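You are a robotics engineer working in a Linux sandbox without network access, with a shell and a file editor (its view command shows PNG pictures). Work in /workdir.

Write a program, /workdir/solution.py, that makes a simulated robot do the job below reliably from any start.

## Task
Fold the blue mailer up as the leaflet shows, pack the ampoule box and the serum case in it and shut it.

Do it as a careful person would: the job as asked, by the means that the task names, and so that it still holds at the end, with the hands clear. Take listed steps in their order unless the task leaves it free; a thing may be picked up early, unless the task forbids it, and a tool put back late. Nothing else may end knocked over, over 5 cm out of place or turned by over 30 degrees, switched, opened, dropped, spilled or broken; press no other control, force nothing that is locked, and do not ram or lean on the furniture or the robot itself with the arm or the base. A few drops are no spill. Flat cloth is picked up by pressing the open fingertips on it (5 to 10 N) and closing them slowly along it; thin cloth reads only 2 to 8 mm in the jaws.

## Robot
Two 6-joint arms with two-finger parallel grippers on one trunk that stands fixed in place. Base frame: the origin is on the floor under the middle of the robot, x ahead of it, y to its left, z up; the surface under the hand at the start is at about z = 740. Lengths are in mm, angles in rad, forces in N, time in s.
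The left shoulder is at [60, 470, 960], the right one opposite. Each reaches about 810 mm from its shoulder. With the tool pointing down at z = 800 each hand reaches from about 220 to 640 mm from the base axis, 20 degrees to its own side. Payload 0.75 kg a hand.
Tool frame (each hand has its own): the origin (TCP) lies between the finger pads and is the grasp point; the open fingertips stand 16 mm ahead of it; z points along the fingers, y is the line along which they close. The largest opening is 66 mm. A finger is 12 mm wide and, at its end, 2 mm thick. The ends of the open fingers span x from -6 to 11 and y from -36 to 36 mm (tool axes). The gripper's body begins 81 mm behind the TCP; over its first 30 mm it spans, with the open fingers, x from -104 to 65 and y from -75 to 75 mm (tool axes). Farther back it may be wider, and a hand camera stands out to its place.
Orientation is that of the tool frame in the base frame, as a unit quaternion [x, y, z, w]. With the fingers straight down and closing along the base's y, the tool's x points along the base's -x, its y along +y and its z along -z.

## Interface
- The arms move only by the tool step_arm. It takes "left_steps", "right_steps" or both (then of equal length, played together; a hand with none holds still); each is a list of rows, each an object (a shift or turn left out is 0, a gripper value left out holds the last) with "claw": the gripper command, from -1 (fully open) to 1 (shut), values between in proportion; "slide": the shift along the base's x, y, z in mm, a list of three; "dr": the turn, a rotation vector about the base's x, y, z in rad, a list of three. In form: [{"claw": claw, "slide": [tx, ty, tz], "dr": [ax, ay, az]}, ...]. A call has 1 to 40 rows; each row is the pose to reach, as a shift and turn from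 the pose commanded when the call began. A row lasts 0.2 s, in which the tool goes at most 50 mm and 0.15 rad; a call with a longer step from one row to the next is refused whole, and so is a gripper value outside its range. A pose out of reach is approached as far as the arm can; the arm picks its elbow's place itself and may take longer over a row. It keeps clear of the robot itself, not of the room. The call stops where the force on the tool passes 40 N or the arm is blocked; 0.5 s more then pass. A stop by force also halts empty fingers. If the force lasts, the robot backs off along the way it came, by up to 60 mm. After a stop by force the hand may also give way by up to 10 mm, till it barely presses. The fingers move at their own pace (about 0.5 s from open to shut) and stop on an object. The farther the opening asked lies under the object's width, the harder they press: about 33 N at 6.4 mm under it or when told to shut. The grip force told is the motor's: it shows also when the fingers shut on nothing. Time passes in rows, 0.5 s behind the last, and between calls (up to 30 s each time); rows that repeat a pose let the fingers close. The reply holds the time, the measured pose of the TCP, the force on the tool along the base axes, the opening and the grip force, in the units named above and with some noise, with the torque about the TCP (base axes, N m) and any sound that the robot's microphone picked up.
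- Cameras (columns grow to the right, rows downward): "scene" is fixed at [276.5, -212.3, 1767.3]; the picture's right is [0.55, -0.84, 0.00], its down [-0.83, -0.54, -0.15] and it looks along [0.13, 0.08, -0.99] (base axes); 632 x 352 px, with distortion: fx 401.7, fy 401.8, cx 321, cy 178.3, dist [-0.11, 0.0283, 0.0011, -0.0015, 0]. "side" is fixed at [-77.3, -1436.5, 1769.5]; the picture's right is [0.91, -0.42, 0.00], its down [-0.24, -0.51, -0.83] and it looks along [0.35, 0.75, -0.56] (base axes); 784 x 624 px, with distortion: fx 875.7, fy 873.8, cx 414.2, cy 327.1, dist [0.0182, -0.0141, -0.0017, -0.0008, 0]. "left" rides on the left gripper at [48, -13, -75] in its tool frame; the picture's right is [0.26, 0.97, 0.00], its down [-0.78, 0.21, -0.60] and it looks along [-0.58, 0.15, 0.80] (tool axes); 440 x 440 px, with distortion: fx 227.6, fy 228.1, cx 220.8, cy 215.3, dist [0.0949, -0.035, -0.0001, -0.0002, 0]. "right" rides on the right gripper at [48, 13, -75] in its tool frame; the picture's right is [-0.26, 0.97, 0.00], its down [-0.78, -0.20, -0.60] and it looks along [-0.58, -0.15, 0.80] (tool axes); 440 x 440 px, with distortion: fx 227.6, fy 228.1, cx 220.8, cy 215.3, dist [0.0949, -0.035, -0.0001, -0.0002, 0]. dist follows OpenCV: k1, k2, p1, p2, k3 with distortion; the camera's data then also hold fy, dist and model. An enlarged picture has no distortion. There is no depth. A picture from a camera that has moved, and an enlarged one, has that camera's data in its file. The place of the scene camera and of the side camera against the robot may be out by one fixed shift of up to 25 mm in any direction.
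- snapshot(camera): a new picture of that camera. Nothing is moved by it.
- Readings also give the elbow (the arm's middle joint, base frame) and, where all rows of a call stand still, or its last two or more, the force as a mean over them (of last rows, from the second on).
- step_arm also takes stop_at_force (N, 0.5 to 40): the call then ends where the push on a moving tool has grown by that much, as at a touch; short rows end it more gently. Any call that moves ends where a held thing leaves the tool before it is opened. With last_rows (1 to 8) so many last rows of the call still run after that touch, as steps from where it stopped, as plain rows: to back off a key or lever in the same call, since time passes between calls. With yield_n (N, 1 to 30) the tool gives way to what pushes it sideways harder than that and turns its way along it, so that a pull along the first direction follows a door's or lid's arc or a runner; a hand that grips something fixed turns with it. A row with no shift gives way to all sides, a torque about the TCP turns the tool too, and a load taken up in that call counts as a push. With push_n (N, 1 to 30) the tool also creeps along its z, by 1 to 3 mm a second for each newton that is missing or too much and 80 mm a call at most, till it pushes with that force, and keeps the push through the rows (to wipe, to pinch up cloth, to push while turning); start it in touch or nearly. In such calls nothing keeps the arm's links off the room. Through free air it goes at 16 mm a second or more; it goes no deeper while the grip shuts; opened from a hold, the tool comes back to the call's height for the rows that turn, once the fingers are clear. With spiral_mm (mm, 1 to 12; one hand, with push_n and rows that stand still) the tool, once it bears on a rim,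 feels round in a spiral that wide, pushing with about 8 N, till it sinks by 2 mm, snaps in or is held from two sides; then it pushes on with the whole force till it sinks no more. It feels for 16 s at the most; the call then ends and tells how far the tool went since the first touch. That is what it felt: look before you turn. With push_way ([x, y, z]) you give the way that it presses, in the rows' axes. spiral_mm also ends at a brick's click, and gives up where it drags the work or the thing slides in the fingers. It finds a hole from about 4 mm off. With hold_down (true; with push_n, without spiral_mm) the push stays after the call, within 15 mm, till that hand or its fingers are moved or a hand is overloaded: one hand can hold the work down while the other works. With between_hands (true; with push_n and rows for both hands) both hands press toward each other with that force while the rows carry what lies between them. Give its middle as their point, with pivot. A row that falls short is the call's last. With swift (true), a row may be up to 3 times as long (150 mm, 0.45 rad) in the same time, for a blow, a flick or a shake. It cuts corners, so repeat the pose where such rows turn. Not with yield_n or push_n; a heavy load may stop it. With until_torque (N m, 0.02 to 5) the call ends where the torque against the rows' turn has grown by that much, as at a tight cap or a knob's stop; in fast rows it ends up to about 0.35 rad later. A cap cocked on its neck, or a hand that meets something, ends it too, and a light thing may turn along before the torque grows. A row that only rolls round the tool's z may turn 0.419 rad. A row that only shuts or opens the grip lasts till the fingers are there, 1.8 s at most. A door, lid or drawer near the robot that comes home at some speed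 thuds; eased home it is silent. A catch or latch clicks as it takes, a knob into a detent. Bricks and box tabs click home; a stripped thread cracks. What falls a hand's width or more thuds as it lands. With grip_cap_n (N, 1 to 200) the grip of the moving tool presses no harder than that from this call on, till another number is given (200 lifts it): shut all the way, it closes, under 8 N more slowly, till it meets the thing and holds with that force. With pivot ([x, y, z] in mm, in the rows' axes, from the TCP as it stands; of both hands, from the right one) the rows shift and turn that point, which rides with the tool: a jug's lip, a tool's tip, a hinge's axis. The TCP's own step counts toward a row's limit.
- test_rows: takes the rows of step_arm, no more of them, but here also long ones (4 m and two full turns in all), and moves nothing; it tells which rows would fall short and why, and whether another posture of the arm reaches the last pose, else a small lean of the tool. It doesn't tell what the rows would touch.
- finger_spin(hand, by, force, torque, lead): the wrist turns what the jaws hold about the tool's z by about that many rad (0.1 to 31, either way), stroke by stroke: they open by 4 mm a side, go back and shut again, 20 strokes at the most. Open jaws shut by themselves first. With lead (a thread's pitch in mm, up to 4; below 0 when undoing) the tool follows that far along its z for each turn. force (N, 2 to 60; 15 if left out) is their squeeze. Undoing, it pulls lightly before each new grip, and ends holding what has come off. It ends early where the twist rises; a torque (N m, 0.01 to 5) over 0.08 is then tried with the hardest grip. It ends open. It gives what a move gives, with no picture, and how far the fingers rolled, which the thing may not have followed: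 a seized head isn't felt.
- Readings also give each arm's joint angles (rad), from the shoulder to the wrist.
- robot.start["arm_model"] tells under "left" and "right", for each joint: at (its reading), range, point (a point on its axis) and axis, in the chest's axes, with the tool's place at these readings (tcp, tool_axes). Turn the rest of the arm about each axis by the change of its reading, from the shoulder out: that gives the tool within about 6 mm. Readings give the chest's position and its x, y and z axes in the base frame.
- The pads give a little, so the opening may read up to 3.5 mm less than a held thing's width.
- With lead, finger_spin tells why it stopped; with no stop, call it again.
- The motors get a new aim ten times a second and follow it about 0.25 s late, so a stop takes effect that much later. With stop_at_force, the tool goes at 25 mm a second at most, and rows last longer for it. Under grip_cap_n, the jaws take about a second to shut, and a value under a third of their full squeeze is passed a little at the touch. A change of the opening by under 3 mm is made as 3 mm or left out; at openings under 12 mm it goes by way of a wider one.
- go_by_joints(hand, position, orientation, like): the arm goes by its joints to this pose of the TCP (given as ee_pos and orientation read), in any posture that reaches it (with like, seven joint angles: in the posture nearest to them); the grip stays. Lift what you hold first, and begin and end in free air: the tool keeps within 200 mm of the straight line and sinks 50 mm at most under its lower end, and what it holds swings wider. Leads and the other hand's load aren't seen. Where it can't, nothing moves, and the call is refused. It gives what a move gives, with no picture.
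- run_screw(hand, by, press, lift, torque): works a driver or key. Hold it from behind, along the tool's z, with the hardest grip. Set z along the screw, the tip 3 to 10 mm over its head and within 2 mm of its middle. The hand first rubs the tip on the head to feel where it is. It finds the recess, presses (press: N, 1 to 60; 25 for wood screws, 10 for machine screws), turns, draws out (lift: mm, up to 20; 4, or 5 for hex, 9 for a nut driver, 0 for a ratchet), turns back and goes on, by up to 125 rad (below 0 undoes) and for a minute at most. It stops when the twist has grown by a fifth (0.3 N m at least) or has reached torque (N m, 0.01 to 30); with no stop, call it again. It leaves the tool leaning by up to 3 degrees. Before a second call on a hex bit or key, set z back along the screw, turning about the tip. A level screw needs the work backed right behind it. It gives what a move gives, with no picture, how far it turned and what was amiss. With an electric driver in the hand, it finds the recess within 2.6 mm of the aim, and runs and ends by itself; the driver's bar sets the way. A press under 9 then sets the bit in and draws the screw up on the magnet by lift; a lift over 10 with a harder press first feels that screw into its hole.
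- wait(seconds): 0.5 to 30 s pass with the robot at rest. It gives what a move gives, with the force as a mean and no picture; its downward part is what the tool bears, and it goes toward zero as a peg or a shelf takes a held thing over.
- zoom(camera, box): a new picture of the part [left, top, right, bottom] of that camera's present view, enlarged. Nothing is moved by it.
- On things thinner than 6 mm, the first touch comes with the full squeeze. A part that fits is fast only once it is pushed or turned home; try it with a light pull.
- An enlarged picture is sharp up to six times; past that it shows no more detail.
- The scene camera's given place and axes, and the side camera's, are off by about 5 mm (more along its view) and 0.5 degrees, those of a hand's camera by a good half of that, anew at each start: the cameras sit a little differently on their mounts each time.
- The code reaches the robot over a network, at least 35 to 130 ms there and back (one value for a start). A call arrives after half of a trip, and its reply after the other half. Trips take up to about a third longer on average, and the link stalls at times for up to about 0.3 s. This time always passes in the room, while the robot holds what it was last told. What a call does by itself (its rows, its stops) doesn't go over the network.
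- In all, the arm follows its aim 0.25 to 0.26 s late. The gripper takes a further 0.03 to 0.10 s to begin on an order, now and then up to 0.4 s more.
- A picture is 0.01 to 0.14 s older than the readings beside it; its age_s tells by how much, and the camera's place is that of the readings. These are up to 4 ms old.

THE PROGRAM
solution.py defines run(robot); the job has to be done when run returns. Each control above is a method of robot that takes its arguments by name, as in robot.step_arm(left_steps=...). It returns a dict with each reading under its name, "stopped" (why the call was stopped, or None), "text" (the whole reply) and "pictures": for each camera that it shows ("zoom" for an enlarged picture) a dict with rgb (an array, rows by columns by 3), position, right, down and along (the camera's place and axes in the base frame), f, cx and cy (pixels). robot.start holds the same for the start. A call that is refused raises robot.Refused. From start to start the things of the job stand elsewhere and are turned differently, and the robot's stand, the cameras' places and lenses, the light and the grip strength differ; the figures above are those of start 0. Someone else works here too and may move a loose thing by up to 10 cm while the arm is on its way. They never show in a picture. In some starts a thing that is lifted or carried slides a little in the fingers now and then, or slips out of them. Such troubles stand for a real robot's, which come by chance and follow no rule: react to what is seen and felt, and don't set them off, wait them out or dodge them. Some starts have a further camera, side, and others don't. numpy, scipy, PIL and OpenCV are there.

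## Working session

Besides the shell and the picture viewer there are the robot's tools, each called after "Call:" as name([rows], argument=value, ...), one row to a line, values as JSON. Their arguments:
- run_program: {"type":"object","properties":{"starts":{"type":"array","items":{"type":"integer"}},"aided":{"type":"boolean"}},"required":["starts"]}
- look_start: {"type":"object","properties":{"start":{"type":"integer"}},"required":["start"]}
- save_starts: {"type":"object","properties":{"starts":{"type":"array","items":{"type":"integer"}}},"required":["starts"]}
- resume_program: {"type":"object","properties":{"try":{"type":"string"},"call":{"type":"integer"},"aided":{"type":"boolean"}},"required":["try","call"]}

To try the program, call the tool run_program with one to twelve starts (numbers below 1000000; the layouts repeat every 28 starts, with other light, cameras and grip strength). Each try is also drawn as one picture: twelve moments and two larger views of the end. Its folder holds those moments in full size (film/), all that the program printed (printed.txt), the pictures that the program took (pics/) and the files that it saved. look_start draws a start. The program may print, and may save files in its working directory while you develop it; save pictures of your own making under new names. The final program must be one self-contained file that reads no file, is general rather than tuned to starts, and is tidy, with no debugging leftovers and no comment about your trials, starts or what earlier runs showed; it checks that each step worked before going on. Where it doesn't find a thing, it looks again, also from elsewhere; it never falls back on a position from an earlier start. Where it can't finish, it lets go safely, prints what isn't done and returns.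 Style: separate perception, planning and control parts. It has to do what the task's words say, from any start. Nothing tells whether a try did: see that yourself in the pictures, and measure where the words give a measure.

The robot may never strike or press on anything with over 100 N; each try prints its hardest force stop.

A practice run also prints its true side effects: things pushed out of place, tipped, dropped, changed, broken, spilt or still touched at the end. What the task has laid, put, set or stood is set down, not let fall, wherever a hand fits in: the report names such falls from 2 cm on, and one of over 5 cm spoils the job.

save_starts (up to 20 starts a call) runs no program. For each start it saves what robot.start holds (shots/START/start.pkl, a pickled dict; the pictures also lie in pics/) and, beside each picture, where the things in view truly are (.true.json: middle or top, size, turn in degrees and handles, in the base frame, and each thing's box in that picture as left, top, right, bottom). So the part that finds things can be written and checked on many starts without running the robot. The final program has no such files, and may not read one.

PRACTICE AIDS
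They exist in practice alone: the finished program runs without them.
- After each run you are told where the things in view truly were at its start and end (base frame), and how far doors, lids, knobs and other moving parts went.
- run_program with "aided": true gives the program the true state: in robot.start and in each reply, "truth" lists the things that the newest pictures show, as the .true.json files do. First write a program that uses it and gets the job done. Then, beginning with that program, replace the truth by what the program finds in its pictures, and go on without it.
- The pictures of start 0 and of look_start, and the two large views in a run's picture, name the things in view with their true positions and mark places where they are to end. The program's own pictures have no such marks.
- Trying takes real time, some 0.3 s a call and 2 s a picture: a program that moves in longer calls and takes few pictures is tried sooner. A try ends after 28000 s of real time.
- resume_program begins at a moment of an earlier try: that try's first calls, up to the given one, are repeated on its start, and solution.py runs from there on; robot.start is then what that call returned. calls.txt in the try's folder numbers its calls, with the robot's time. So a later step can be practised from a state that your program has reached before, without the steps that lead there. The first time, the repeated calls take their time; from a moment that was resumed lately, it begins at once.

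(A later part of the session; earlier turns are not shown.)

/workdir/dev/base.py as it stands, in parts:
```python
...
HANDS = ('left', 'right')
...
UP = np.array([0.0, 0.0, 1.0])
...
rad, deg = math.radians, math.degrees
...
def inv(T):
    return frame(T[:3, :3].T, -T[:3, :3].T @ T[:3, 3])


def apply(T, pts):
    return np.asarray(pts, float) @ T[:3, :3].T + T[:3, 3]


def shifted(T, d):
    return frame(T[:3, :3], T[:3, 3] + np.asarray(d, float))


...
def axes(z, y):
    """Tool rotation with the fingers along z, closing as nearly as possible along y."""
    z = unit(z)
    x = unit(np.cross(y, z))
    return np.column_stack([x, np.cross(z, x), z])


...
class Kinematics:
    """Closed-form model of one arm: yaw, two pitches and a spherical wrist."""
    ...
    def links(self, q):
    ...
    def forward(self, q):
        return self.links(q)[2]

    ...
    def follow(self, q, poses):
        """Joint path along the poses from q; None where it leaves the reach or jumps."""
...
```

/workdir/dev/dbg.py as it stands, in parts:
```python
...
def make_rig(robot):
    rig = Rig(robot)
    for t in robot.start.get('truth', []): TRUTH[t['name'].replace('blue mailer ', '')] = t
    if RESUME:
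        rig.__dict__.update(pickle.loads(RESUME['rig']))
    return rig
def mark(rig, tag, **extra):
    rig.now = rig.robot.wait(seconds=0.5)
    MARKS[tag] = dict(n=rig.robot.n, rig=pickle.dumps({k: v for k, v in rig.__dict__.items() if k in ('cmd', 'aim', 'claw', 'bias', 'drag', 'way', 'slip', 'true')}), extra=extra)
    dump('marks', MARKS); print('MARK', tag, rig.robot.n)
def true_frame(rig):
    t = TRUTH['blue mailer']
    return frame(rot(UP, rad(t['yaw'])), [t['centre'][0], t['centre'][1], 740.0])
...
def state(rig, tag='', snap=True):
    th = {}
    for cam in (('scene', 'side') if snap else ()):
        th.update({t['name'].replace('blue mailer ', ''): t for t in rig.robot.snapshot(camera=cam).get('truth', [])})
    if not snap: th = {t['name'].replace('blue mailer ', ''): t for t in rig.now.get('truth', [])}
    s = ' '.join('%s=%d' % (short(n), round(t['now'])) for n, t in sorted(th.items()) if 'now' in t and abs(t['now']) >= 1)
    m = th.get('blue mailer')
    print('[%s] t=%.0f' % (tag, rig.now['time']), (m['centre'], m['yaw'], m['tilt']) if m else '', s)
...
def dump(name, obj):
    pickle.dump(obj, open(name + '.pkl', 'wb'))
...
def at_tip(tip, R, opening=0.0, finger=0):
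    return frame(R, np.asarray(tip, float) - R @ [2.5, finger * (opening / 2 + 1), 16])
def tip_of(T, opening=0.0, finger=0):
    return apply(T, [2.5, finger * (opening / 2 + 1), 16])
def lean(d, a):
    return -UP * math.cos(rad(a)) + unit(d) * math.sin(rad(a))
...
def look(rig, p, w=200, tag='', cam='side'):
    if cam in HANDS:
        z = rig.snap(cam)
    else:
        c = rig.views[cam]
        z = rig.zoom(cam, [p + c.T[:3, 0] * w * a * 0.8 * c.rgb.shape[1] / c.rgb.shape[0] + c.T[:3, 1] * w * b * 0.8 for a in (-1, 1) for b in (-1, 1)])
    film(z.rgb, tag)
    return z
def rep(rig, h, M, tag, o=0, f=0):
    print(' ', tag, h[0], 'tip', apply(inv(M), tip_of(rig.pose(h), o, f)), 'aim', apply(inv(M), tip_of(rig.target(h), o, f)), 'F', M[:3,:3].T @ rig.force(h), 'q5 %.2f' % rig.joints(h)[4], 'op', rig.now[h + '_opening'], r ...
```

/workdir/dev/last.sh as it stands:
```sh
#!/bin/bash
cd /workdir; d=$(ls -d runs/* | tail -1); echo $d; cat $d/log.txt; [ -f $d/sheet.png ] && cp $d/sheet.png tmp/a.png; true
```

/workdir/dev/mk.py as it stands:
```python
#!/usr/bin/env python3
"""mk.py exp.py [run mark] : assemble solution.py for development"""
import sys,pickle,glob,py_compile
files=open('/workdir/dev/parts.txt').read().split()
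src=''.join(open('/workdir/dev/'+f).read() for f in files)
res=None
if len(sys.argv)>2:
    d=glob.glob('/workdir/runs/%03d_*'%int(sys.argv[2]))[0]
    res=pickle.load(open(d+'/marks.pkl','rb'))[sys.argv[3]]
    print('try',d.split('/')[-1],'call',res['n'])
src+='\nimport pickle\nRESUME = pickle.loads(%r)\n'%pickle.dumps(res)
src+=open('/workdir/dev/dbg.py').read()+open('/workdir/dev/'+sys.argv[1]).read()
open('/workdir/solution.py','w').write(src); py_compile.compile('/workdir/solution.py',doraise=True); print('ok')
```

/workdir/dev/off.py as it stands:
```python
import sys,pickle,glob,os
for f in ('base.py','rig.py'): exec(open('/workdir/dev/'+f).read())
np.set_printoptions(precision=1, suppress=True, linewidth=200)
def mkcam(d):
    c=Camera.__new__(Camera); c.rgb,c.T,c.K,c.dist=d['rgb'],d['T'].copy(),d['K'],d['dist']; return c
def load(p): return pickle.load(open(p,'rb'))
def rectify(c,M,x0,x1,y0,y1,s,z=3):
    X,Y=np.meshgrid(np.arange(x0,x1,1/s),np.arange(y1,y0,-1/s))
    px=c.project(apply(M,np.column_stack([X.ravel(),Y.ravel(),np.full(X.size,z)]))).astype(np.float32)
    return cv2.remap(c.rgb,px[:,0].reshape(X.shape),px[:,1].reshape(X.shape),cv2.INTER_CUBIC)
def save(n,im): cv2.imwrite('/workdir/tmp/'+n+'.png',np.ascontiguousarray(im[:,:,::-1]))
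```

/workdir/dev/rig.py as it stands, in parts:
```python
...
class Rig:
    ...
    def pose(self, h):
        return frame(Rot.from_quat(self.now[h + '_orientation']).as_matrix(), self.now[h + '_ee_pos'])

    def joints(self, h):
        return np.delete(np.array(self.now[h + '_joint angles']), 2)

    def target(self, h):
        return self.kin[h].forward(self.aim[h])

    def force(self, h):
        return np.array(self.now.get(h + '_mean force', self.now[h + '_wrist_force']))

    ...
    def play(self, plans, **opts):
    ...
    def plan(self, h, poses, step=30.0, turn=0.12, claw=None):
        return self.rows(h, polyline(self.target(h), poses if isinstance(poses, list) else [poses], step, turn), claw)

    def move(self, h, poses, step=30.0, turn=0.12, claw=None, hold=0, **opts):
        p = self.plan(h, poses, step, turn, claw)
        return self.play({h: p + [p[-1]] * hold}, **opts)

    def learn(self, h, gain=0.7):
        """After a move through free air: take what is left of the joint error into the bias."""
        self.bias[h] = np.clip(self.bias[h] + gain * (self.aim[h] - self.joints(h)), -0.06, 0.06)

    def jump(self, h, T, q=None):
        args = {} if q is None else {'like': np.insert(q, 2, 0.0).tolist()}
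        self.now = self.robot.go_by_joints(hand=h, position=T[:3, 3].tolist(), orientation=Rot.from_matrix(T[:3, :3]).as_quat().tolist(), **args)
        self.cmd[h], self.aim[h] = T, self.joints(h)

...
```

```bash
cd /workdir; dev/last.sh
```

```text
runs/009_start9
  above l tip [-32.2 -21.7  38.2] aim [-30. -20.  40.] F [2.7 1.3 2.1] q5 0.46 op 0.0  
  down l tip [-23.  -19.3   5. ] aim [-30. -20.  -6.] F [-10.4  -1.7  11.8] q5 0.37 op 0.0  
  above r tip [167.9 -88.5  42.9] aim [165. -90.  40.] F [1.3 2.3 3.1] q5 0.56 op 0.0  
MARK held 6
  down r tip [163.1 -90.2   0.8] aim [165. -90.  -3.] F [ 17.5 -14.4  31.9] q5 0.50 op 0.0  
  155 r tip [158.7 -90.4   1.3] aim [155. -90.  -3.] F [12.9 -4.8 12.3] q5 0.49 op 0.0  
  150 r tip [158.2 -90.3   1.4] aim [150. -90.  -3.] F [ 24.5 -10.5  23.5] q5 0.49 op 0.7  
  145 r tip [157.6 -89.1   2.4] aim [157.3 -89.5   1.9] F [-1.4  0.7  1. ] q5 0.49 op 0.0 stopped in row 1 (right hand): the force on the tool passed its limit at 50 N (the readings are from after the stop); the commanded pose is now the measured one stops so far: 1, the hardest at 50 N | stopped in row 1 (right hand): the force on the tool passed its limit at 50 N (the readings are from after the stop); the commanded pose is now the measured one
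  140 r tip [140.2 -84.4   1.9] aim [140. -90.  -3.] F [11.5 -6.9 14.5] q5 0.47 op 0.0  stops so far: 1, the hardest at 50 N
  135 r tip [135.  -84.3   1.8] aim [135. -90.  -3.] F [ 8.2 -4.7 11.8] q5 0.47 op 0.0  stops so far: 1, the hardest at 50 N
  pressed r tip [135.  -84.3   1.8] aim [135. -90.  -3.] F [ 8.2 -4.7 11.8] q5 0.47 op 0.0  stops so far: 1, the hardest at 50 N
[pressed] t=17 ([328.0, -30.0, 742.0], -81.0, 0) 
  30 r tip [126.9 -87.9  27.1] aim [129. -90.  24.] F [ 0.9 -1.5 -5.3] q5 0.49 op 0.0  stops so far: 1, the hardest at 50 N
[30] t=19 ([327.0, -30.0, 741.0], -81.0, 0) 
  60 r tip [108.3 -89.2  41.5] aim [111.  -90.   37.9] F [ 1.1 -1.  -6.1] q5 0.49 op 0.0  stops so far: 1, the hardest at 50 N
[60] t=21 ([327.0, -30.0, 742.0], -81.0, 0) 
  90 r tip [ 88.5 -88.7  44.2] aim [ 90.  -90.   43.5] F [ 4.3 -6.   2.5] q5 0.48 op 0.0  stops so far: 1, the hardest at 50 N
[90] t=24 ([327.0, -30.0, 741.0], -81.0, 0) 
  back r tip [129.8 -89.3  11.2] aim [131.4 -90.    8.8] F [-0.7  1.5  3.1] q5 0.48 op 0.0  stops so far: 1, the hardest at 50 N
[back] t=26 ([327.0, -30.0, 741.0], -81.0, 0) 
  120 r tip [ 67.5 -88.9  39.8] aim [ 69.  -90.   37.9] F [ 4.9 -5.   2.9] q5 0.46 op 0.0  stops so far: 1, the hardest at 50 N
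[120] t=32 ([327.0, -30.0, 741.0], -81.0, 0) 
  back r tip [129.2 -89.4  11.2] aim [131.4 -90.    8.8] F [-2.   2.   2.7] q5 0.48 op 0.0  stops so far: 1, the hardest at 50 N
[back] t=35 ([327.0, -30.0, 741.0], -81.0, 0) 
  150 r tip [ 52.3 -89.5  24.1] aim [ 53.6 -90.   22.5] F [ 4.8 -4.8  2.9] q5 0.42 op 0.0  stops so far: 1, the hardest at 50 N
[150] t=42 ([327.0, -30.0, 741.0], -81.0, 0) 
  back r tip [129.5 -88.5  11.8] aim [131.4 -90.    8.8] F [-1.7  2.1  3.2] q5 0.48 op 0.0  stops so far: 1, the hardest at 50 N
[back] t=46 ([327.0, -30.0, 741.0], -81.0, 0) 
  waited r tip [132.7 -90.5   7.5] aim [131.4 -90.    8.8] F [-0.2  0.1  1.9] q5 0.47 op 0.0  stops so far: 1, the hardest at 50 N
[waited] t=66 ([327.0, -30.0, 741.0], -81.0, 0) 
```

View /workdir/tmp/a.png

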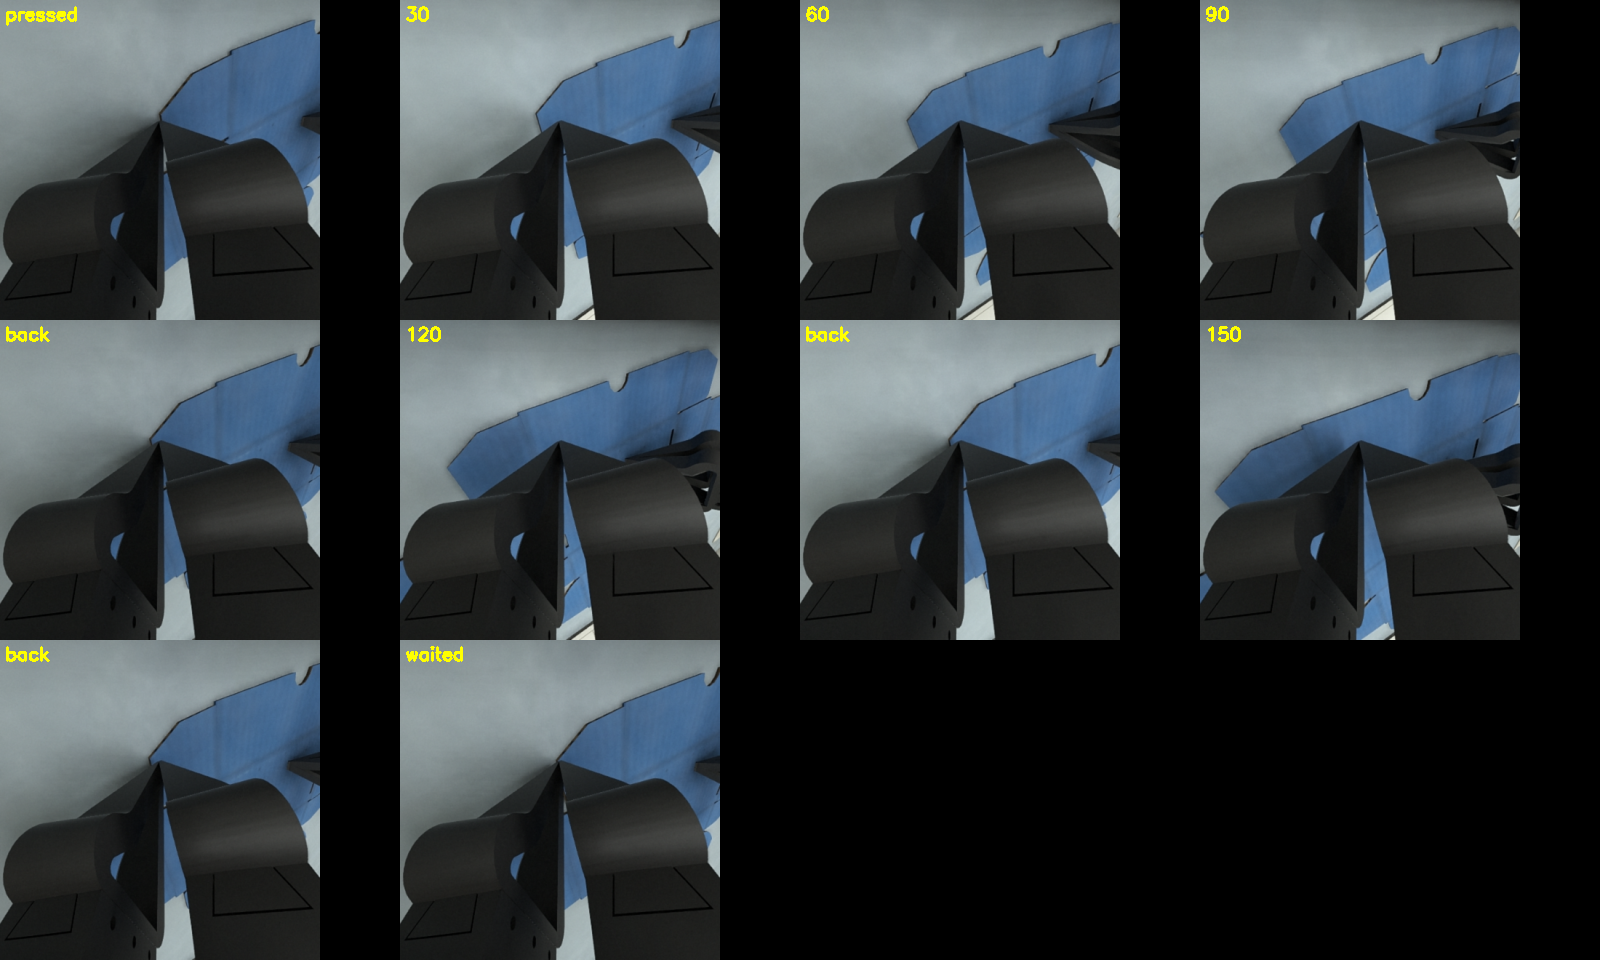

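```bash
cd /workdir; python3 - <<'EOF'
exec(open('/workdir/dev/off.py').read())
np.set_printoptions(precision=2)
d=load('runs/008_start9/log.pkl')
for h in HANDS:
    K=Kinematics(h)
    L=[l for l in d['log'] if l['h']==h and np.abs(l['qc']-l['q']).max()<0.06 and l['q'][4]>0.3]
    def jac(q,w):
        f=lambda q:(K.links(q)[1] if w else K.forward(q)[:3,3])
        return np.array([(f(q+np.eye(6)[j]*1e-4)-f(q))/1e-1 for j in range(6)])
    for w in (0,1):
        tau=np.array([jac(l['q'],w)@l['F'] for l in L]); e=np.array([l['q']-l['qc'] for l in L])
        for j in range(3):
            p=np.polyfit(e[:,j],tau[:,j],1); print(h,len(L),'wrist' if w else 'tcp','K',j,'%.1f off %.2f res %.2f'%(p[0],p[1],np.std(tau[:,j]-np.polyval(p,e[:,j]))))
    print(np.array([l['Tq'] for l in L]).std(0))
EOF
```

```text
left 28 tcp K 0 99.1 off 0.14 res 0.68
left 28 tcp K 1 24.4 off 0.07 res 0.91
left 28 tcp K 2 178.6 off -0.27 res 1.02
left 28 wrist K 0 53.8 off -0.02 res 0.20
left 28 wrist K 1 71.3 off -1.38 res 0.34
left 28 wrist K 2 92.0 off -0.08 res 0.44
[0.11 0.1  0.09]
right 16 tcp K 0 141.0 off 0.09 res 0.84
right 16 tcp K 1 10.8 off 0.39 res 0.81
right 16 tcp K 2 191.3 off -0.28 res 1.05
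right 16 wrist K 0 53.3 off 0.00 res 0.29
right 16 wrist K 1 71.1 off -1.32 res 0.35
right 16 wrist K 2 81.5 off -0.10 res 0.49
[0.09 0.1  0.07]
```

```bash
cd /workdir; cat > dev/e5.py <<'EOF'

def main(robot):
    rig = make_rig(robot)
    state(rig); M = true_frame(rig)
    X, Y = M[:3, 0], M[:3, 1]
    h = 'right'
    log = []
    def r(tag, h='right', o=66, f=0):
        q = rig.joints(h); qc = rig.kin[h].follow(q, [rig.cmd[h]])[0]
        log.append(dict(h=h, q=q, qc=qc, F=rig.force(h), Tq=rig.now[h + '_ft_torque']))
        print(tag, 'tip', apply(inv(M), tip_of(rig.pose(h), o, f)), 'aim', apply(inv(M), tip_of(rig.target(h), o, f)), 'F', M[:3,:3].T @ rig.force(h), 'e', np.round((q - rig.aim[h]) * 1000), rig.now['stopped'] or '')
    RL = rig.target('left')[:3, :3]
    for z in (-9, -12):
        rig.move('left', at_tip(apply(M, [-36, -20, z]), RL), 10); r('L', 'left', 0)
    RR = axes(lean(-X, 30), -X)
    P = lambda x, z: at_tip(apply(M, [x, -88, z]), RR, 66, -1)
    rig.move(h, P(156, 25), claw=-1); rig.learn(h)
    for z in (8, 5, 3, 2, 1, 0, -1, -2, -3, 0):
        rig.move(h, P(156, z), 5); r('down', f=-1)
    for x in range(154, 141, -2):
        rig.move(h, P(x, 0), 5); r('in', f=-1)
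    look(rig, None, cam=h, tag='in'); state(rig)
    mark(rig, 'in')
    for a in (3, 6, 10, 15, 20, 30):
        rig.move(h, P(90 + 53 * math.cos(rad(a)), 53 * math.sin(rad(a))), 3); r(a, f=-1)
        look(rig, None, cam=h, tag=str(a)); state(rig)
    dump('log', log)
EOF
dev/mk.py e5.py 9 held
```

```text
try 009_start9 call 6
ok
```

Call:
resume_program(try="009_start9", call=6, aided=true)

```text
start 9: the program ran to its end; ended at 36 s after 52 calls; force stops 1, the hardest at 40 N; side effects: trial box is still touched; picture: runs/010_start9/film.png
truly, at the start (base frame, mm): blue mailer middle [317.0, -41.0, 741.0], turned -78.0 degrees; ampoule box middle [319.0, 277.0, 749.0], turned 74.0 degrees; blue mailer inside top [321.0, -40.0, 743.0], turned -78.0 degrees; serum case middle [299.0, -442.0, 749.0], turned -84.0 degrees; blue mailer right inner wall middle [358.0, -228.0, 741.0], turned to 0.0 degrees (shut 90.0, open 0.0); blue mailer left outer wall middle [291.0, 80.0, 741.0], turned to -0.0 degrees (shut 90.0, open 0.0); blue mailer left wall top middle [284.0, 113.0, 741.0], turned to 0.0 degrees (shut 90.0, open 0.0); blue mailer right wall top middle [351.0, -196.0, 741.0], turned to 0.0 degrees (shut 90.0, open 0.0); blue mailer left front ear middle [206.0, 53.0, 741.0], turned to -0.0 degrees (shut 90.0, open 0.0); blue mailer left inner wall middle [276.0, 145.0, 741.0], turned to 0.0 degrees (shut 90.0, open 0.0); blue mailer left back ear middle [379.0, 91.0, 741.0], turned to 0.0 degrees (shut 90.0, open 0.0); blue mailer right back ear middle [428.0, -136.0, 741.0], turned to 0.0 degrees (shut 90.0, open 0.0); blue mailer front wall middle [230.0, -60.0, 741.0], turned to 0.0 degrees (shut 90.0, open 0.0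); blue mailer right outer wall middle [344.0, -162.0, 741.0], turned to -0.0 degrees (shut 90.0, open 0.0); blue mailer back wall middle [405.0, -22.0, 741.0], turned to -0.0 degrees (shut 90.0, open 0.0); blue mailer right lid wing middle [514.0, -105.0, 741.0], turned to 0.0 degrees (shut 90.0, open 0.0)
truly, at the end (base frame, mm): blue mailer middle [329.0, -49.0, 741.0], turned -80.0 degrees; ampoule box middle [319.0, 277.0, 749.0], turned 74.0 degrees; blue mailer inside top [332.0, -49.0, 743.0], turned -80.0 degrees; serum case middle [299.0, -442.0, 749.0], turned -84.0 degrees; blue mailer right front ear middle [263.0, -179.0, 742.0], turned to 1.2 degrees (shut 90.0, open 0.0); blue mailer front wall middle [241.0, -65.0, 742.0], turned to 0.1 degrees (shut 90.0, open 0.0); blue mailer left outer wall middle [306.0, 73.0, 741.0], turned to -0.0 degrees (shut 90.0, open 0.0); blue mailer right outer wall middle [351.0, -171.0, 742.0], turned to 0.0 degrees (shut 90.0, open 0.0); blue mailer left front ear middle [221.0, 49.0, 742.0], turned to 0.0 degrees (shut 90.0, open 0.0); blue mailer right wall top middle [357.0, -205.0, 742.0], turned to 0.0 degrees (shut 90.0, open 0.0); blue mailer back wall middle [417.0, -33.0, 741.0], turned to -0.0 degrees (shut 90.0, open 0.0); blue mailer right inner wall middle [363.0, -237.0, 742.0], turned to 0.0 degrees (shut 90.0, open 0.0); blue mailer left wall top middle [300.0, 106.0, 741.0], turned to 0.0 degrees (shut 90.0, open 0.0); blue mailer left back ear middle [394.0, 81.0, 742.0], turned to 0.0 degrees (shut 90.0, open 0.0); blue mailer left inner wall middle [294.0, 139.0, 742.0], turned to 0.0 degrees (shut 90.0, open 0.0); blue mailer right back ear middle [436.0, -148.0, 742.0], turned to 0.1 degrees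 (shut 90.0, open 0.0)
truly, parts that move: blue mailer right inner wall turns from 90 (shut) to 0 (open) degrees: 0 at the start, 0 to 0 on the way, 0 at the end; blue mailer left outer wall turns from 90 (shut) to 0 (open) degrees: -0 at the start, -0 to -0 on the way, -0 at the end; blue mailer left wall top turns from 90 (shut) to 0 (open) degrees: 0 at the start, 0 to 0 on the way, 0 at the end; blue mailer right wall top turns from 90 (shut) to 0 (open) degrees: 0 at the start, 0 to 0 on the way, 0 at the end; blue mailer left front ear turns from 90 (shut) to 0 (open) degrees: -0 at the start, -0 to -0 on the way, 0 at the end; blue mailer left inner wall turns from 90 (shut) to 0 (open) degrees: 0 at the start, 0 to 0 on the way, 0 at the end; blue mailer left back ear turns from 90 (shut) to 0 (open) degrees: 0 at the start, 0 to 0 on the way, 0 at the end; blue mailer right back ear turns from 90 (shut) to 0 (open) degrees: 0 at the start, 0 to 0.1 on the way, 0.1 at the end
```

```bash
cd /workdir; dev/last.sh
```

```text
runs/010_start9
[] t=10 ([322.0, -51.0, 741.0], -77.0, 0) 
L tip [-28.7 -20.    4.8] aim [-36. -20.  -9.] F [-14.2  -4.7  18.5] e [  2. -23.  -3.  10.  -4.  -6.] 
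L tip [-25.9 -19.    4.8] aim [-36. -20. -12.] F [-8.7 -1.5 17.2] e [  2. -23. -11.  14.  -2. -10.] 
down tip [155.2 -89.1   8.6] aim [156. -88.   8.] F [ 3.9 -5.   4. ] e [ 5. -1. -1. -3.  2.  8.] 
down tip [154.6 -88.9   5.1] aim [156. -88.   5.] F [ 3.  -5.8  3.5] e [ 5.  1. -2. -0. -0.  8.] 
down tip [154.5 -88.4   3.8] aim [156. -88.   3.] F [ 2.4 -3.9  4.2] e [ 5. -1. -4. -2.  2.  9.] 
down tip [154.5 -88.5   2.7] aim [156. -88.   2.] F [ 2.6 -5.1  3.7] e [ 5. -1. -3. -4.  1. 11.] 
down tip [154.3 -88.    1.2] aim [156. -88.   1.] F [ 4.5 -5.3  7. ] e [ 5.  1. -3.  0. -0.  5.] 
down tip [154.2 -88.    1.2] aim [156. -88.  -0.] F [ 6.4 -7.5 10.9] e [ 5. -1. -3. -5.  1. 12.] 
down tip [154.1 -87.9   1.1] aim [156. -88.  -1.] F [ 9.6 -9.3 16.1] e [ 5. -4. -5. -9.  2. 18.] 
down tip [154.2 -87.7   1.1] aim [156. -88.  -2.] F [ 10.7 -10.7  21.7] e [  5.  -8.  -5. -12.   3.  25.] 
down tip [153.9 -87.9   1. ] aim [156. -88.  -3.] F [ 15.2 -11.4  29.6] e [  4. -12.  -2.  -6.   5.  28.] 
down tip [154.5 -88.7   1.5] aim [156. -88.   0.] F [ 0.5  0.6 -6. ] e [ 4. -3. -1. -1.  1. 10.] 
in tip [153.9 -87.2   1.6] aim [154. -88.  -0.] F [ 6.1 -0.9 -0.5] e [-2. -6.  2.  8. -2. -5.] 
in tip [153.8 -86.8   1.5] aim [152. -88.   0.] F [ 7.6 -4.5  2.3] e [-6. -8.  5.  6. -4. -6.] 
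in tip [153.6 -86.4   1.1] aim [150. -88.   0.] F [12.3 -8.1 11.4] e [-10.  -7.   4.   3.  -3.  -2.] 
in tip [153.4 -86.3   1. ] aim [148. -88.   0.] F [ 18.3 -10.7  17.1] e [-17.  -6.   7.   0.  -4.   5.] 
in tip [153.3 -86.3   1. ] aim [146. -88.  -0.] F [ 23.8 -12.2  22.8] e [-21.  -8.   9.  -2.  -4.   8.] 
in tip [153.2 -86.2   1.4] aim [144. -88.  -0.] F [ 26.3 -13.7  25.6] e [-27.  -9.  12.  -4.  -2.  10.] 
in tip [153.3 -86.2   1.5] aim [153.2 -86.6   0.8] F [ 2.2 -1.4  4.2] e [0. 0. 0. 0. 0. 0.] stopped in row 1 (right hand): the force on the tool passed its limit at 40 N (the readings are from after the stop); the commanded pose is now the measured one
[] t=27 ([327.0, -58.0, 741.0], -77.0, 0) 
MARK in 34
3 tip [144.3 -87.9   2.8] aim [142.9 -88.    2.8] F [ 8.3 -6.7  3.1] e [-3. -0.  1.  1. -4.  6.] 
[] t=29 ([329.0, -51.0, 741.0], -79.0, 0) RFE=2
6 tip [139.7 -84.4  10.9] aim [142.7 -88.    5.5] F [ 0.1 -1.4 -5.1] e [  0. -12.  -6.   3.   4.  -1.] 
[] t=30 ([329.0, -49.0, 741.0], -80.0, 0) RFE=1
10 tip [138.6 -84.5  14.5] aim [142.2 -88.    9.2] F [-0.5 -1.3 -5.9] e [  1. -13.  -6.   6.   2.  -2.] 
[] t=32 ([329.0, -49.0, 741.0], -80.0, 0) RFE=1
15 tip [137.5 -84.3  19.4] aim [141.2 -88.   13.7] F [ 0.9  0.3 -5.8] e [  2. -13.  -5.   8.   2.  -3.] 
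[] t=33 ([329.0, -49.0, 741.0], -80.0, 0) RFE=1
20 tip [135.8 -85.4  23.7] aim [139.8 -88.   18.1] F [ 0.6 -0.4 -5.9] e [  5. -13.  -3.   7.   1.  -1.] 
[] t=34 ([329.0, -49.0, 741.0], -80.0, 0) RFE=1
30 tip [132.2 -85.5  31.5] aim [135.9 -88.   26.5] F [ 1.  -1.1 -5.2] e [  3. -11.  -5.   6.   1.  -0.] 
[] t=36 ([329.0, -49.0, 741.0], -80.0, 0) RFE=1
```

View /workdir/tmp/a.png

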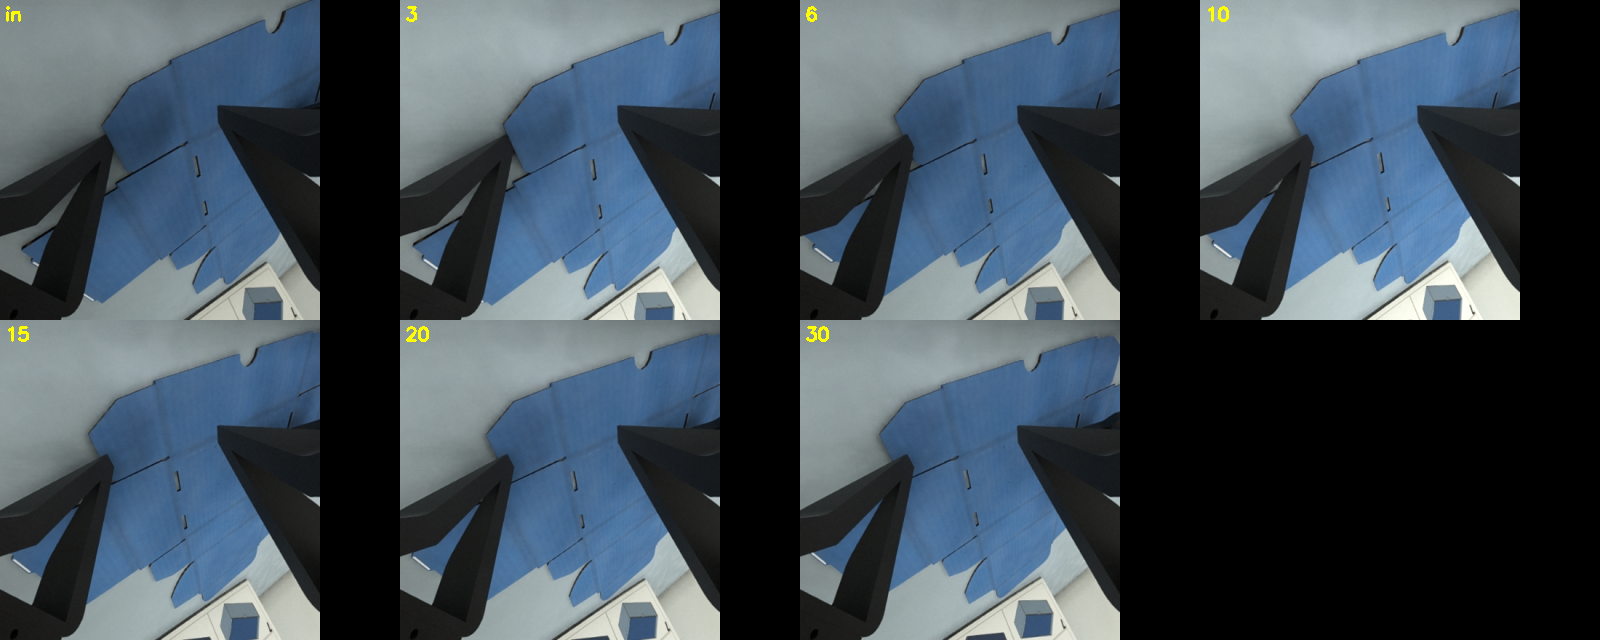

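```bash
cd /workdir; cat > dev/e6.py <<'EOF'

def main(robot):
    rig = make_rig(robot)
    M = true_frame(rig)
    for h in HANDS: rig.jump(h, shifted(rig.pose(h), [0, 0, 10]))
    X, Y = M[:3, 0], M[:3, 1]
    log = []
    def r(tag, h='right', o=66, f=0):
        q = rig.joints(h); qc = rig.kin[h].follow(q, [rig.cmd[h]])[0]
        log.append(dict(h=h, q=q, qc=qc, F=rig.force(h), Tq=rig.now[h + '_ft_torque'], tag=tag))
        print(tag, 'tip', apply(inv(M), tip_of(rig.pose(h), o, f)), 'aim', apply(inv(M), tip_of(rig.target(h), o, f)), 'F', M[:3,:3].T @ rig.force(h), 'e', np.round((q - rig.aim[h]) * 1000), rig.now[h + '_opening'], rig.now[h + '_finger_force'], rig.now['stopped'] or '')
    # stiffness on the bare table
    h = 'left'; RL = axes(lean(X, 20), -X)
    P = lambda x, y, z: at_tip(apply(M, [-150 + x, 220 + y, z]), RL)
    rig.move(h, P(0, 0, 30), claw=1); rig.learn(h); rig.move(h, P(0, 0, 2), 10)
    for h_way in [0]:
        way = rig.way[h].copy()
        for d in [(0,0,0),(-2,0,-4),(-4,0,-8),(-6,0,-12),(-9,0,-12),(-12,0,-12),(-12,-4,-12),(-12,-8,-12),(-12,-8,-16),(-8,-4,-16),(-8,2,-16)]:
            rows = rig.plan(h, P(*d), 50); q = rows[-1][0]
            rig.play({h: [(q, way, rig.kin[h].forward(q + rig.bias[h] + way * rig.FRICTION), None)] * 3}); r('K', h, 0)
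    rig.move(h, P(0, 0, 40))
    rig.move(h, at_tip(apply(M, [-30, -20, 30]), RL)); rig.learn(h)
    rig.move(h, at_tip(apply(M, [-30, -20, 4]), RL), 10); r('L', h, 0)
    for k in (5, 10, 15):
        rig.move(h, at_tip(apply(M, [-30 - 0.8 * k, -20 - .3 * k, 4 - k]), RL), 10); r('L', h, 0)
    state(rig); M = true_frame(rig)
    h = 'right'
    RR = axes(lean(-X, 10), -X)
    P = lambda x, z: at_tip(apply(M, [x, -85, z]), RR, 66, -1)
    rig.move(h, P(151, 25), claw=-1); rig.learn(h)
    for z in (8, 4, 2, 1, 0):
        rig.move(h, P(151, z), 5); r('down', f=-1)
    mark(rig, 'in')
    look(rig, None, cam=h, tag='down')
    rig.move(h, rig.target(h), claw=1, hold=5, grip_cap_n=3); r('closed', o=rig.now['right_opening'], f=-1)
    look(rig, None, cam=h, tag='in'); state(rig)
    T0 = rig.target(h)
    for a in (3, 6, 10, 15, 20, 30):
        rig.move(h, shifted(T0, X * 55 * (math.cos(rad(a)) - 1) + UP * 55 * math.sin(rad(a))), 2); r(a, o=rig.now['right_opening'], f=-1)
        look(rig, None, cam=h, tag=str(a)); state(rig)
    dump('log', log)
EOF
dev/mk.py e6.py
```

```text
ok
```

Call:
run_program(starts=[9], aided=true)

```text
start 9: the program ran to its end; ended at 50 s after 59 calls; force stops 0; side effects: trial box is still touched; picture: runs/011_start9/film.png
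truly, at the start (base frame, mm): blue mailer middle [317.0, -41.0, 741.0], turned -78.0 degrees; ampoule box middle [319.0, 277.0, 749.0], turned 74.0 degrees; blue mailer inside top [321.0, -40.0, 743.0], turned -78.0 degrees; serum case middle [299.0, -442.0, 749.0], turned -84.0 degrees; blue mailer right inner wall middle [358.0, -228.0, 741.0], turned to 0.0 degrees (shut 90.0, open 0.0); blue mailer left outer wall middle [291.0, 80.0, 741.0], turned to -0.0 degrees (shut 90.0, open 0.0); blue mailer left wall top middle [284.0, 113.0, 741.0], turned to 0.0 degrees (shut 90.0, open 0.0); blue mailer right wall top middle [351.0, -196.0, 741.0], turned to 0.0 degrees (shut 90.0, open 0.0); blue mailer left front ear middle [206.0, 53.0, 741.0], turned to -0.0 degrees (shut 90.0, open 0.0); blue mailer left inner wall middle [276.0, 145.0, 741.0], turned to 0.0 degrees (shut 90.0, open 0.0); blue mailer left back ear middle [379.0, 91.0, 741.0], turned to 0.0 degrees (shut 90.0, open 0.0); blue mailer right back ear middle [428.0, -136.0, 741.0], turned to 0.0 degrees (shut 90.0, open 0.0); blue mailer front wall middle [230.0, -60.0, 741.0], turned to 0.0 degrees (shut 90.0, open 0.0); blue mailer right outer wall middle [344.0, -162.0, 741.0], turned to -0.0 degrees (shut 90.0, open 0.0); blue mailer back wall middle [405.0, -22.0, 741.0], turned to -0.0 degrees (shut 90.0, open 0.0); blue mailer right lid wing middle [514.0, -105.0, 741.0], turned to 0.0 degrees (shut 90.0, open 0.0)
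truly, at the end (base frame, mm): blue mailer middle [316.0, -41.0, 741.0], turned -78.0 degrees; ampoule box middle [319.0, 277.0, 749.0], turned 74.0 degrees; blue mailer inside top [320.0, -40.0, 743.0], turned -78.0 degrees; serum case middle [299.0, -442.0, 749.0], turned -84.0 degrees; blue mailer right front ear middle [255.0, -173.0, 742.0], turned to 0.0 degrees (shut 90.0, open 0.0); blue mailer front wall middle [229.0, -60.0, 742.0], turned to 0.0 degrees (shut 90.0, open 0.0); blue mailer left outer wall middle [290.0, 80.0, 741.0], turned to 0.0 degrees (shut 90.0, open 0.0); blue mailer right outer wall middle [343.0, -162.0, 741.0], turned to 0.0 degrees (shut 90.0, open 0.0); blue mailer right wall top middle [350.0, -195.0, 742.0], turned to -0.0 degrees (shut 90.0, open 0.0); blue mailer left front ear middle [205.0, 54.0, 742.0], turned to 0.0 degrees (shut 90.0, open 0.0); blue mailer back wall middle [404.0, -22.0, 741.0], turned to 0.0 degrees (shut 90.0, open 0.0); blue mailer right inner wall middle [358.0, -228.0, 742.0], turned to -0.0 degrees (shut 90.0, open 0.0); blue mailer left wall top middle [282.0, 113.0, 742.0], turned to -0.0 degrees (shut 90.0, open 0.0); blue mailer left back ear middle [377.0, 92.0, 742.0], turned to 0.0 degrees (shut 90.0, open 0.0); blue mailer left inner wall middle [275.0, 146.0, 742.0], turned to -0.0 degrees (shut 90.0, open 0.0); blue mailer right back ear middle [427.0, -135.0, 742.0], turned to 0.0 degrees (shut 90.0, open 0.0)
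truly, parts that move: blue mailer right inner wall turns from 90 (shut) to 0 (open) degrees: 0 at the start, 0 to 0 on the way, -0 at the end; blue mailer left outer wall turns from 90 (shut) to 0 (open) degrees: -0 at the start, -0 to -0 on the way, 0 at the end; blue mailer left wall top turns from 90 (shut) to 0 (open) degrees: 0 at the start, 0 to 0 on the way, -0 at the end; blue mailer right wall top turns from 90 (shut) to 0 (open) degrees: 0 at the start, 0 to 0 on the way, -0 at the end; blue mailer left front ear turns from 90 (shut) to 0 (open) degrees: -0 at the start, -0 to -0 on the way, 0 at the end; blue mailer left inner wall turns from 90 (shut) to 0 (open) degrees: 0 at the start, 0 to 0 on the way, -0 at the end; blue mailer left back ear turns from 90 (shut) to 0 (open) degrees: 0 at the start, 0 to 0 on the way, 0 at the end; blue mailer right back ear turns from 90 (shut) to 0 (open) degrees: 0 at the start, 0 to 0 on the way, 0 at the end
```

```bash
cd /workdir; dev/last.sh; python3 - <<'EOF'
exec(open('/workdir/dev/off.py').read())
L=[l for l in load(sorted(glob.glob('runs/*/log.pkl'))[-1]) if l['tag']=='K']
L2=load('runs/010_start9/log.pkl')[6:11]
for h,L in (('left',L),('right',L2)):
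    K=Kinematics(h)
    def jac(q):
        f=lambda q:apply(K.forward(q),[0,0 if h=='left' else -34,16])
        return np.array([(f(q+np.eye(6)[j]*1e-4)-f(q))/1e-1 for j in range(6)])
    tau=np.array([jac(l['q'])@l['F'] for l in L]); e=np.array([l['q']-l['qc'] for l in L])
    for j in range(6):
        p=np.polyfit(e[:,j],tau[:,j],1); print(h,'K',j,'%.1f off %.2f res %.2f'%(p[0],p[1],np.std(tau[:,j]-np.polyval(p,e[:,j]))), np.ptp(e[:,j]).round(3))
EOF
```

```text
runs/011_start9
K tip [-150.4  220.7    2.2] aim [-150.  220.   -0.] F [-8.4 -9.5  6.5] e [-3. -2. -4.  1.  8. -0.] 0.0 25.3 
K tip [-149.9  221.2    2.1] aim [-152.  220.   -4.] F [-6.8 -7.4 10.3] e [ -0.  -7. -10.   1.  14.  -0.] 0.0 25.7 
K tip [-149.6  221.9    1.8] aim [-154.  220.   -8.] F [-4.7 -4.2 17.9] e [ -0. -12. -13.   7.  16.  -4.] 0.0 25.4 
K tip [-149.6  222.     1.9] aim [-156.  220.  -12.] F [-5.6 -5.9 21.8] e [  1. -17. -16.  10.  21.  -4.] 0.0 25.8 
K tip [-149.6  222.     1.9] aim [-159.  220.  -12.] F [-2.4 -4.4 20.2] e [  5. -16. -20.  14.  16.  -4.] 0.0 25.6 
K tip [-149.7  221.9    1.9] aim [-162.  220.  -12.] F [ 3.3 -1.1 16.7] e [ 10. -12. -24.  16.  11.  -2.] 0.0 25.9 
K tip [-149.8  221.8    2.1] aim [-162.  216.  -12.] F [ 8.2  3.9 12.8] e [  5. -11. -25.  19.   1.  -2.] 0.0 25.9 
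K tip [-150.   221.6    2.2] aim [-162.  212.  -12.] F [10.6  7.8  9.9] e [  1.  -9. -32.  17.  -3.  -2.] 0.0 25.2 
K tip [-149.9  221.8    2.1] aim [-162.  212.  -16.] F [ 5.9  4.3 15.6] e [  1. -18. -29.  17.   1.   2.] 0.0 25.3 
K tip [-149.7  221.7    2.1] aim [-158.  216.  -16.] F [-7.2 -9.6 17.1] e [  0. -29.  -5.  19.  -4.  -5.] 0.0 25.5 
K tip [-149.6  222.     2. ] aim [-158.  222.  -16.] F [-12.1 -17.1  21.7] e [  7. -31.  -1.  19.   9.  -5.] 0.0 25.8 
L tip [-29.2 -21.    5.3] aim [-30. -20.   4.] F [-8.1 -2.6  4.1] e [ 1.  1. -6.  1.  6.  6.] 0.0 26.0 
L tip [-27.4 -20.7   4.7] aim [-34.  -21.5  -1. ] F [ 7.4  2.8 10.4] e [  2.  -4. -11.   6.  -7.   2.] 0.0 26.0 
L tip [-27.4 -20.6   4.6] aim [-38. -23.  -6.] F [11.5  3.9 10.5] e [  1.  -8. -19.   2.  -5.   8.] 0.0 25.9 
L tip [-27.7 -20.7   4.6] aim [-42.  -24.5 -11. ] F [13.6  4.9 12.5] e [  0. -15. -24.   2. -10.  12.] 0.0 26.1 
[] t=26 ([318.0, -43.0, 741.0], -78.0, 0) 
down tip [150.9 -86.4   8.7] aim [151. -85.   8.] F [-1.   1.9  4.3] e [ 5. -1. -2. -9.  7. 10.] 66.0 0.1 
down tip [150.5 -86.2   4. ] aim [151. -85.   4.] F [-0.6  1.7  3.6] e [ 5.  2. -2. -6.  4. 10.] 66.0 0.1 
down tip [150.5 -86.5   2. ] aim [151. -85.   2.] F [-0.4  0.3  4.2] e [ 5.  1. -2. -9.  3. 10.] 66.0 0.0 
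down tip [150.8 -86.6   1.2] aim [151. -85.   1.] F [0.1 1.8 6.6] e [ 5.  1. -1. -9.  4. 11.] 66.0 0.0 
down tip [150.7 -86.6   1. ] aim [151. -85.   0.] F [ 1.4  1.4 11.5] e [  5.  -2.  -1. -10.   6.  11.] 66.0 0.0 
MARK in 30
closed tip [150.5 -86.5   1.1] aim [148.  -85.    0.5] F [ 5.3 -0.1 16.6] e [-4. -3.  5.  4.  4. -3.] 60.0 2.4 
[] t=41 ([317.0, -41.0, 741.0], -78.0, 0) 
3 tip [139.  -87.3   6.4] aim [138.6 -85.    5.1] F [-3.4  3.1 -5.1] e [ 3. -6.  6.  4.  3. -9.] 40.9 0.0 
[] t=43 ([317.0, -41.0, 741.0], -78.0, 0) 
6 tip [130.2 -88.    9.6] aim [129.5 -85.    9.5] F [-1.9  1.4 -6.3] e [ 4. -3.  7.  2. -1. -3.] 23.0 0.0 
[] t=44 ([316.0, -41.0, 741.0], -78.0, 0) 
10 tip [119.  -88.   15.3] aim [117.7 -85.   15.3] F [ 1.5 -0.7 -6. ] e [ 4. -2.  8. -3. -1.  6.] 0.0 7.9 
[] t=46 ([316.0, -41.0, 741.0], -78.0, 0) 
15 tip [116.  -86.1  21.1] aim [116.6 -85.   20. ] F [ 2.4 -1.3 -5.3] e [ 3. -4.  1.  1. -1.  4.] 0.0 7.9 
[] t=47 ([316.0, -41.0, 741.0], -78.0, 0) 
20 tip [115.3 -86.2  25.9] aim [115.2 -85.   24.5] F [ 2.  -1.  -6.2] e [ 2. -5.  2.  1.  2.  3.] 0.0 8.3 
[] t=48 ([316.0, -41.0, 741.0], -78.0, 0) 
30 tip [111.2 -85.9  33.2] aim [111.1 -85.   33.2] F [ 1.3 -0.9 -5.9] e [ 2. -1.  2.  3. -3.  1.] 0.0 8.5 
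[] t=50 ([316.0, -41.0, 741.0], -78.0, 0) 
left K 0 130.3 off 0.05 res 0.47 0.013
left K 1 134.3 off -6.41 res 2.59 0.03
left K 2 346.7 off -2.05 res 1.00 0.031
left K 3 52.7 off 0.26 res 0.31 0.018
left K 4 93.4 off -0.65 res 1.74 0.025
left K 5 -0.0 off -0.00 res 0.00 0.007
right K 0 1333.4 off 2.51 res 0.24 0.001
right K 1 401.7 off -1.10 res 0.22 0.012
right K 2 -191.2 off 4.13 res 0.46 0.002
right K 3 20.0 off -0.07 res 0.10 0.013
right K 4 173.9 off 0.04 res 0.10 0.005
right K 5 9.0 off 0.04 res 0.01 0.023
```

View /workdir/tmp/a.png

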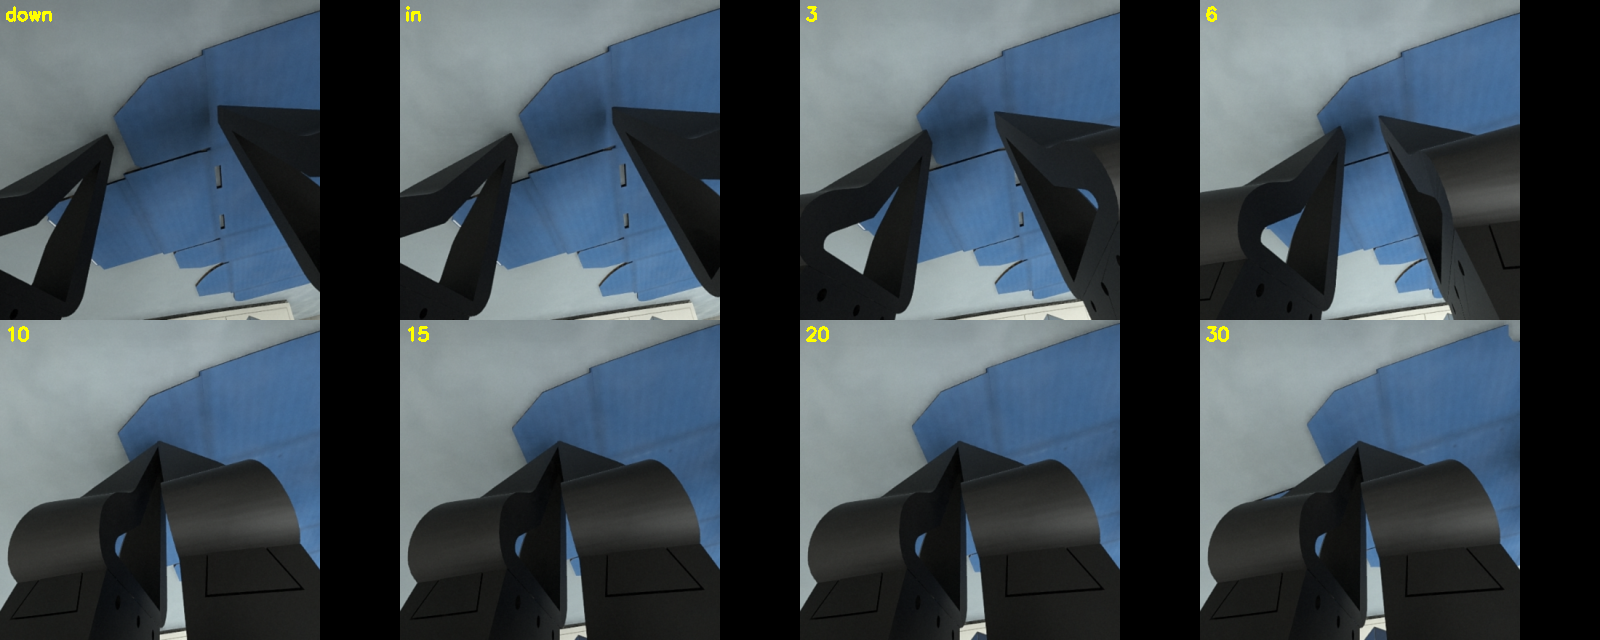

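```bash
cd /workdir
cat > dev/e7.py <<'EOF'

def main(robot):
    rig = make_rig(robot)
    state(rig); M = true_frame(rig)
    X, Y = M[:3, 0], M[:3, 1]
    h = 'right'
    def r(tag):
        rep(rig, h, M, tag, 66, -1); look(rig, None, cam=h, tag=tag); state(rig, tag)
    def up(dz, n, F=5):
        rig.now = robot.step_arm(right_steps=[dict(slide=[0, 0, dz * (i + 1) / n]) for i in range(n)], push_n=F, push_way=(-X).tolist())
    for k, (dz, n) in enumerate([(1, 6), (2, 6), (3, 6), (3, 6), (4, 6), (5, 6), (6, 6), (8, 8)]):
        up(dz, n); r('up%d' % k)
EOF
dev/mk.py e7.py 11 in
```

```text
try 011_start9 call 30
ok
```

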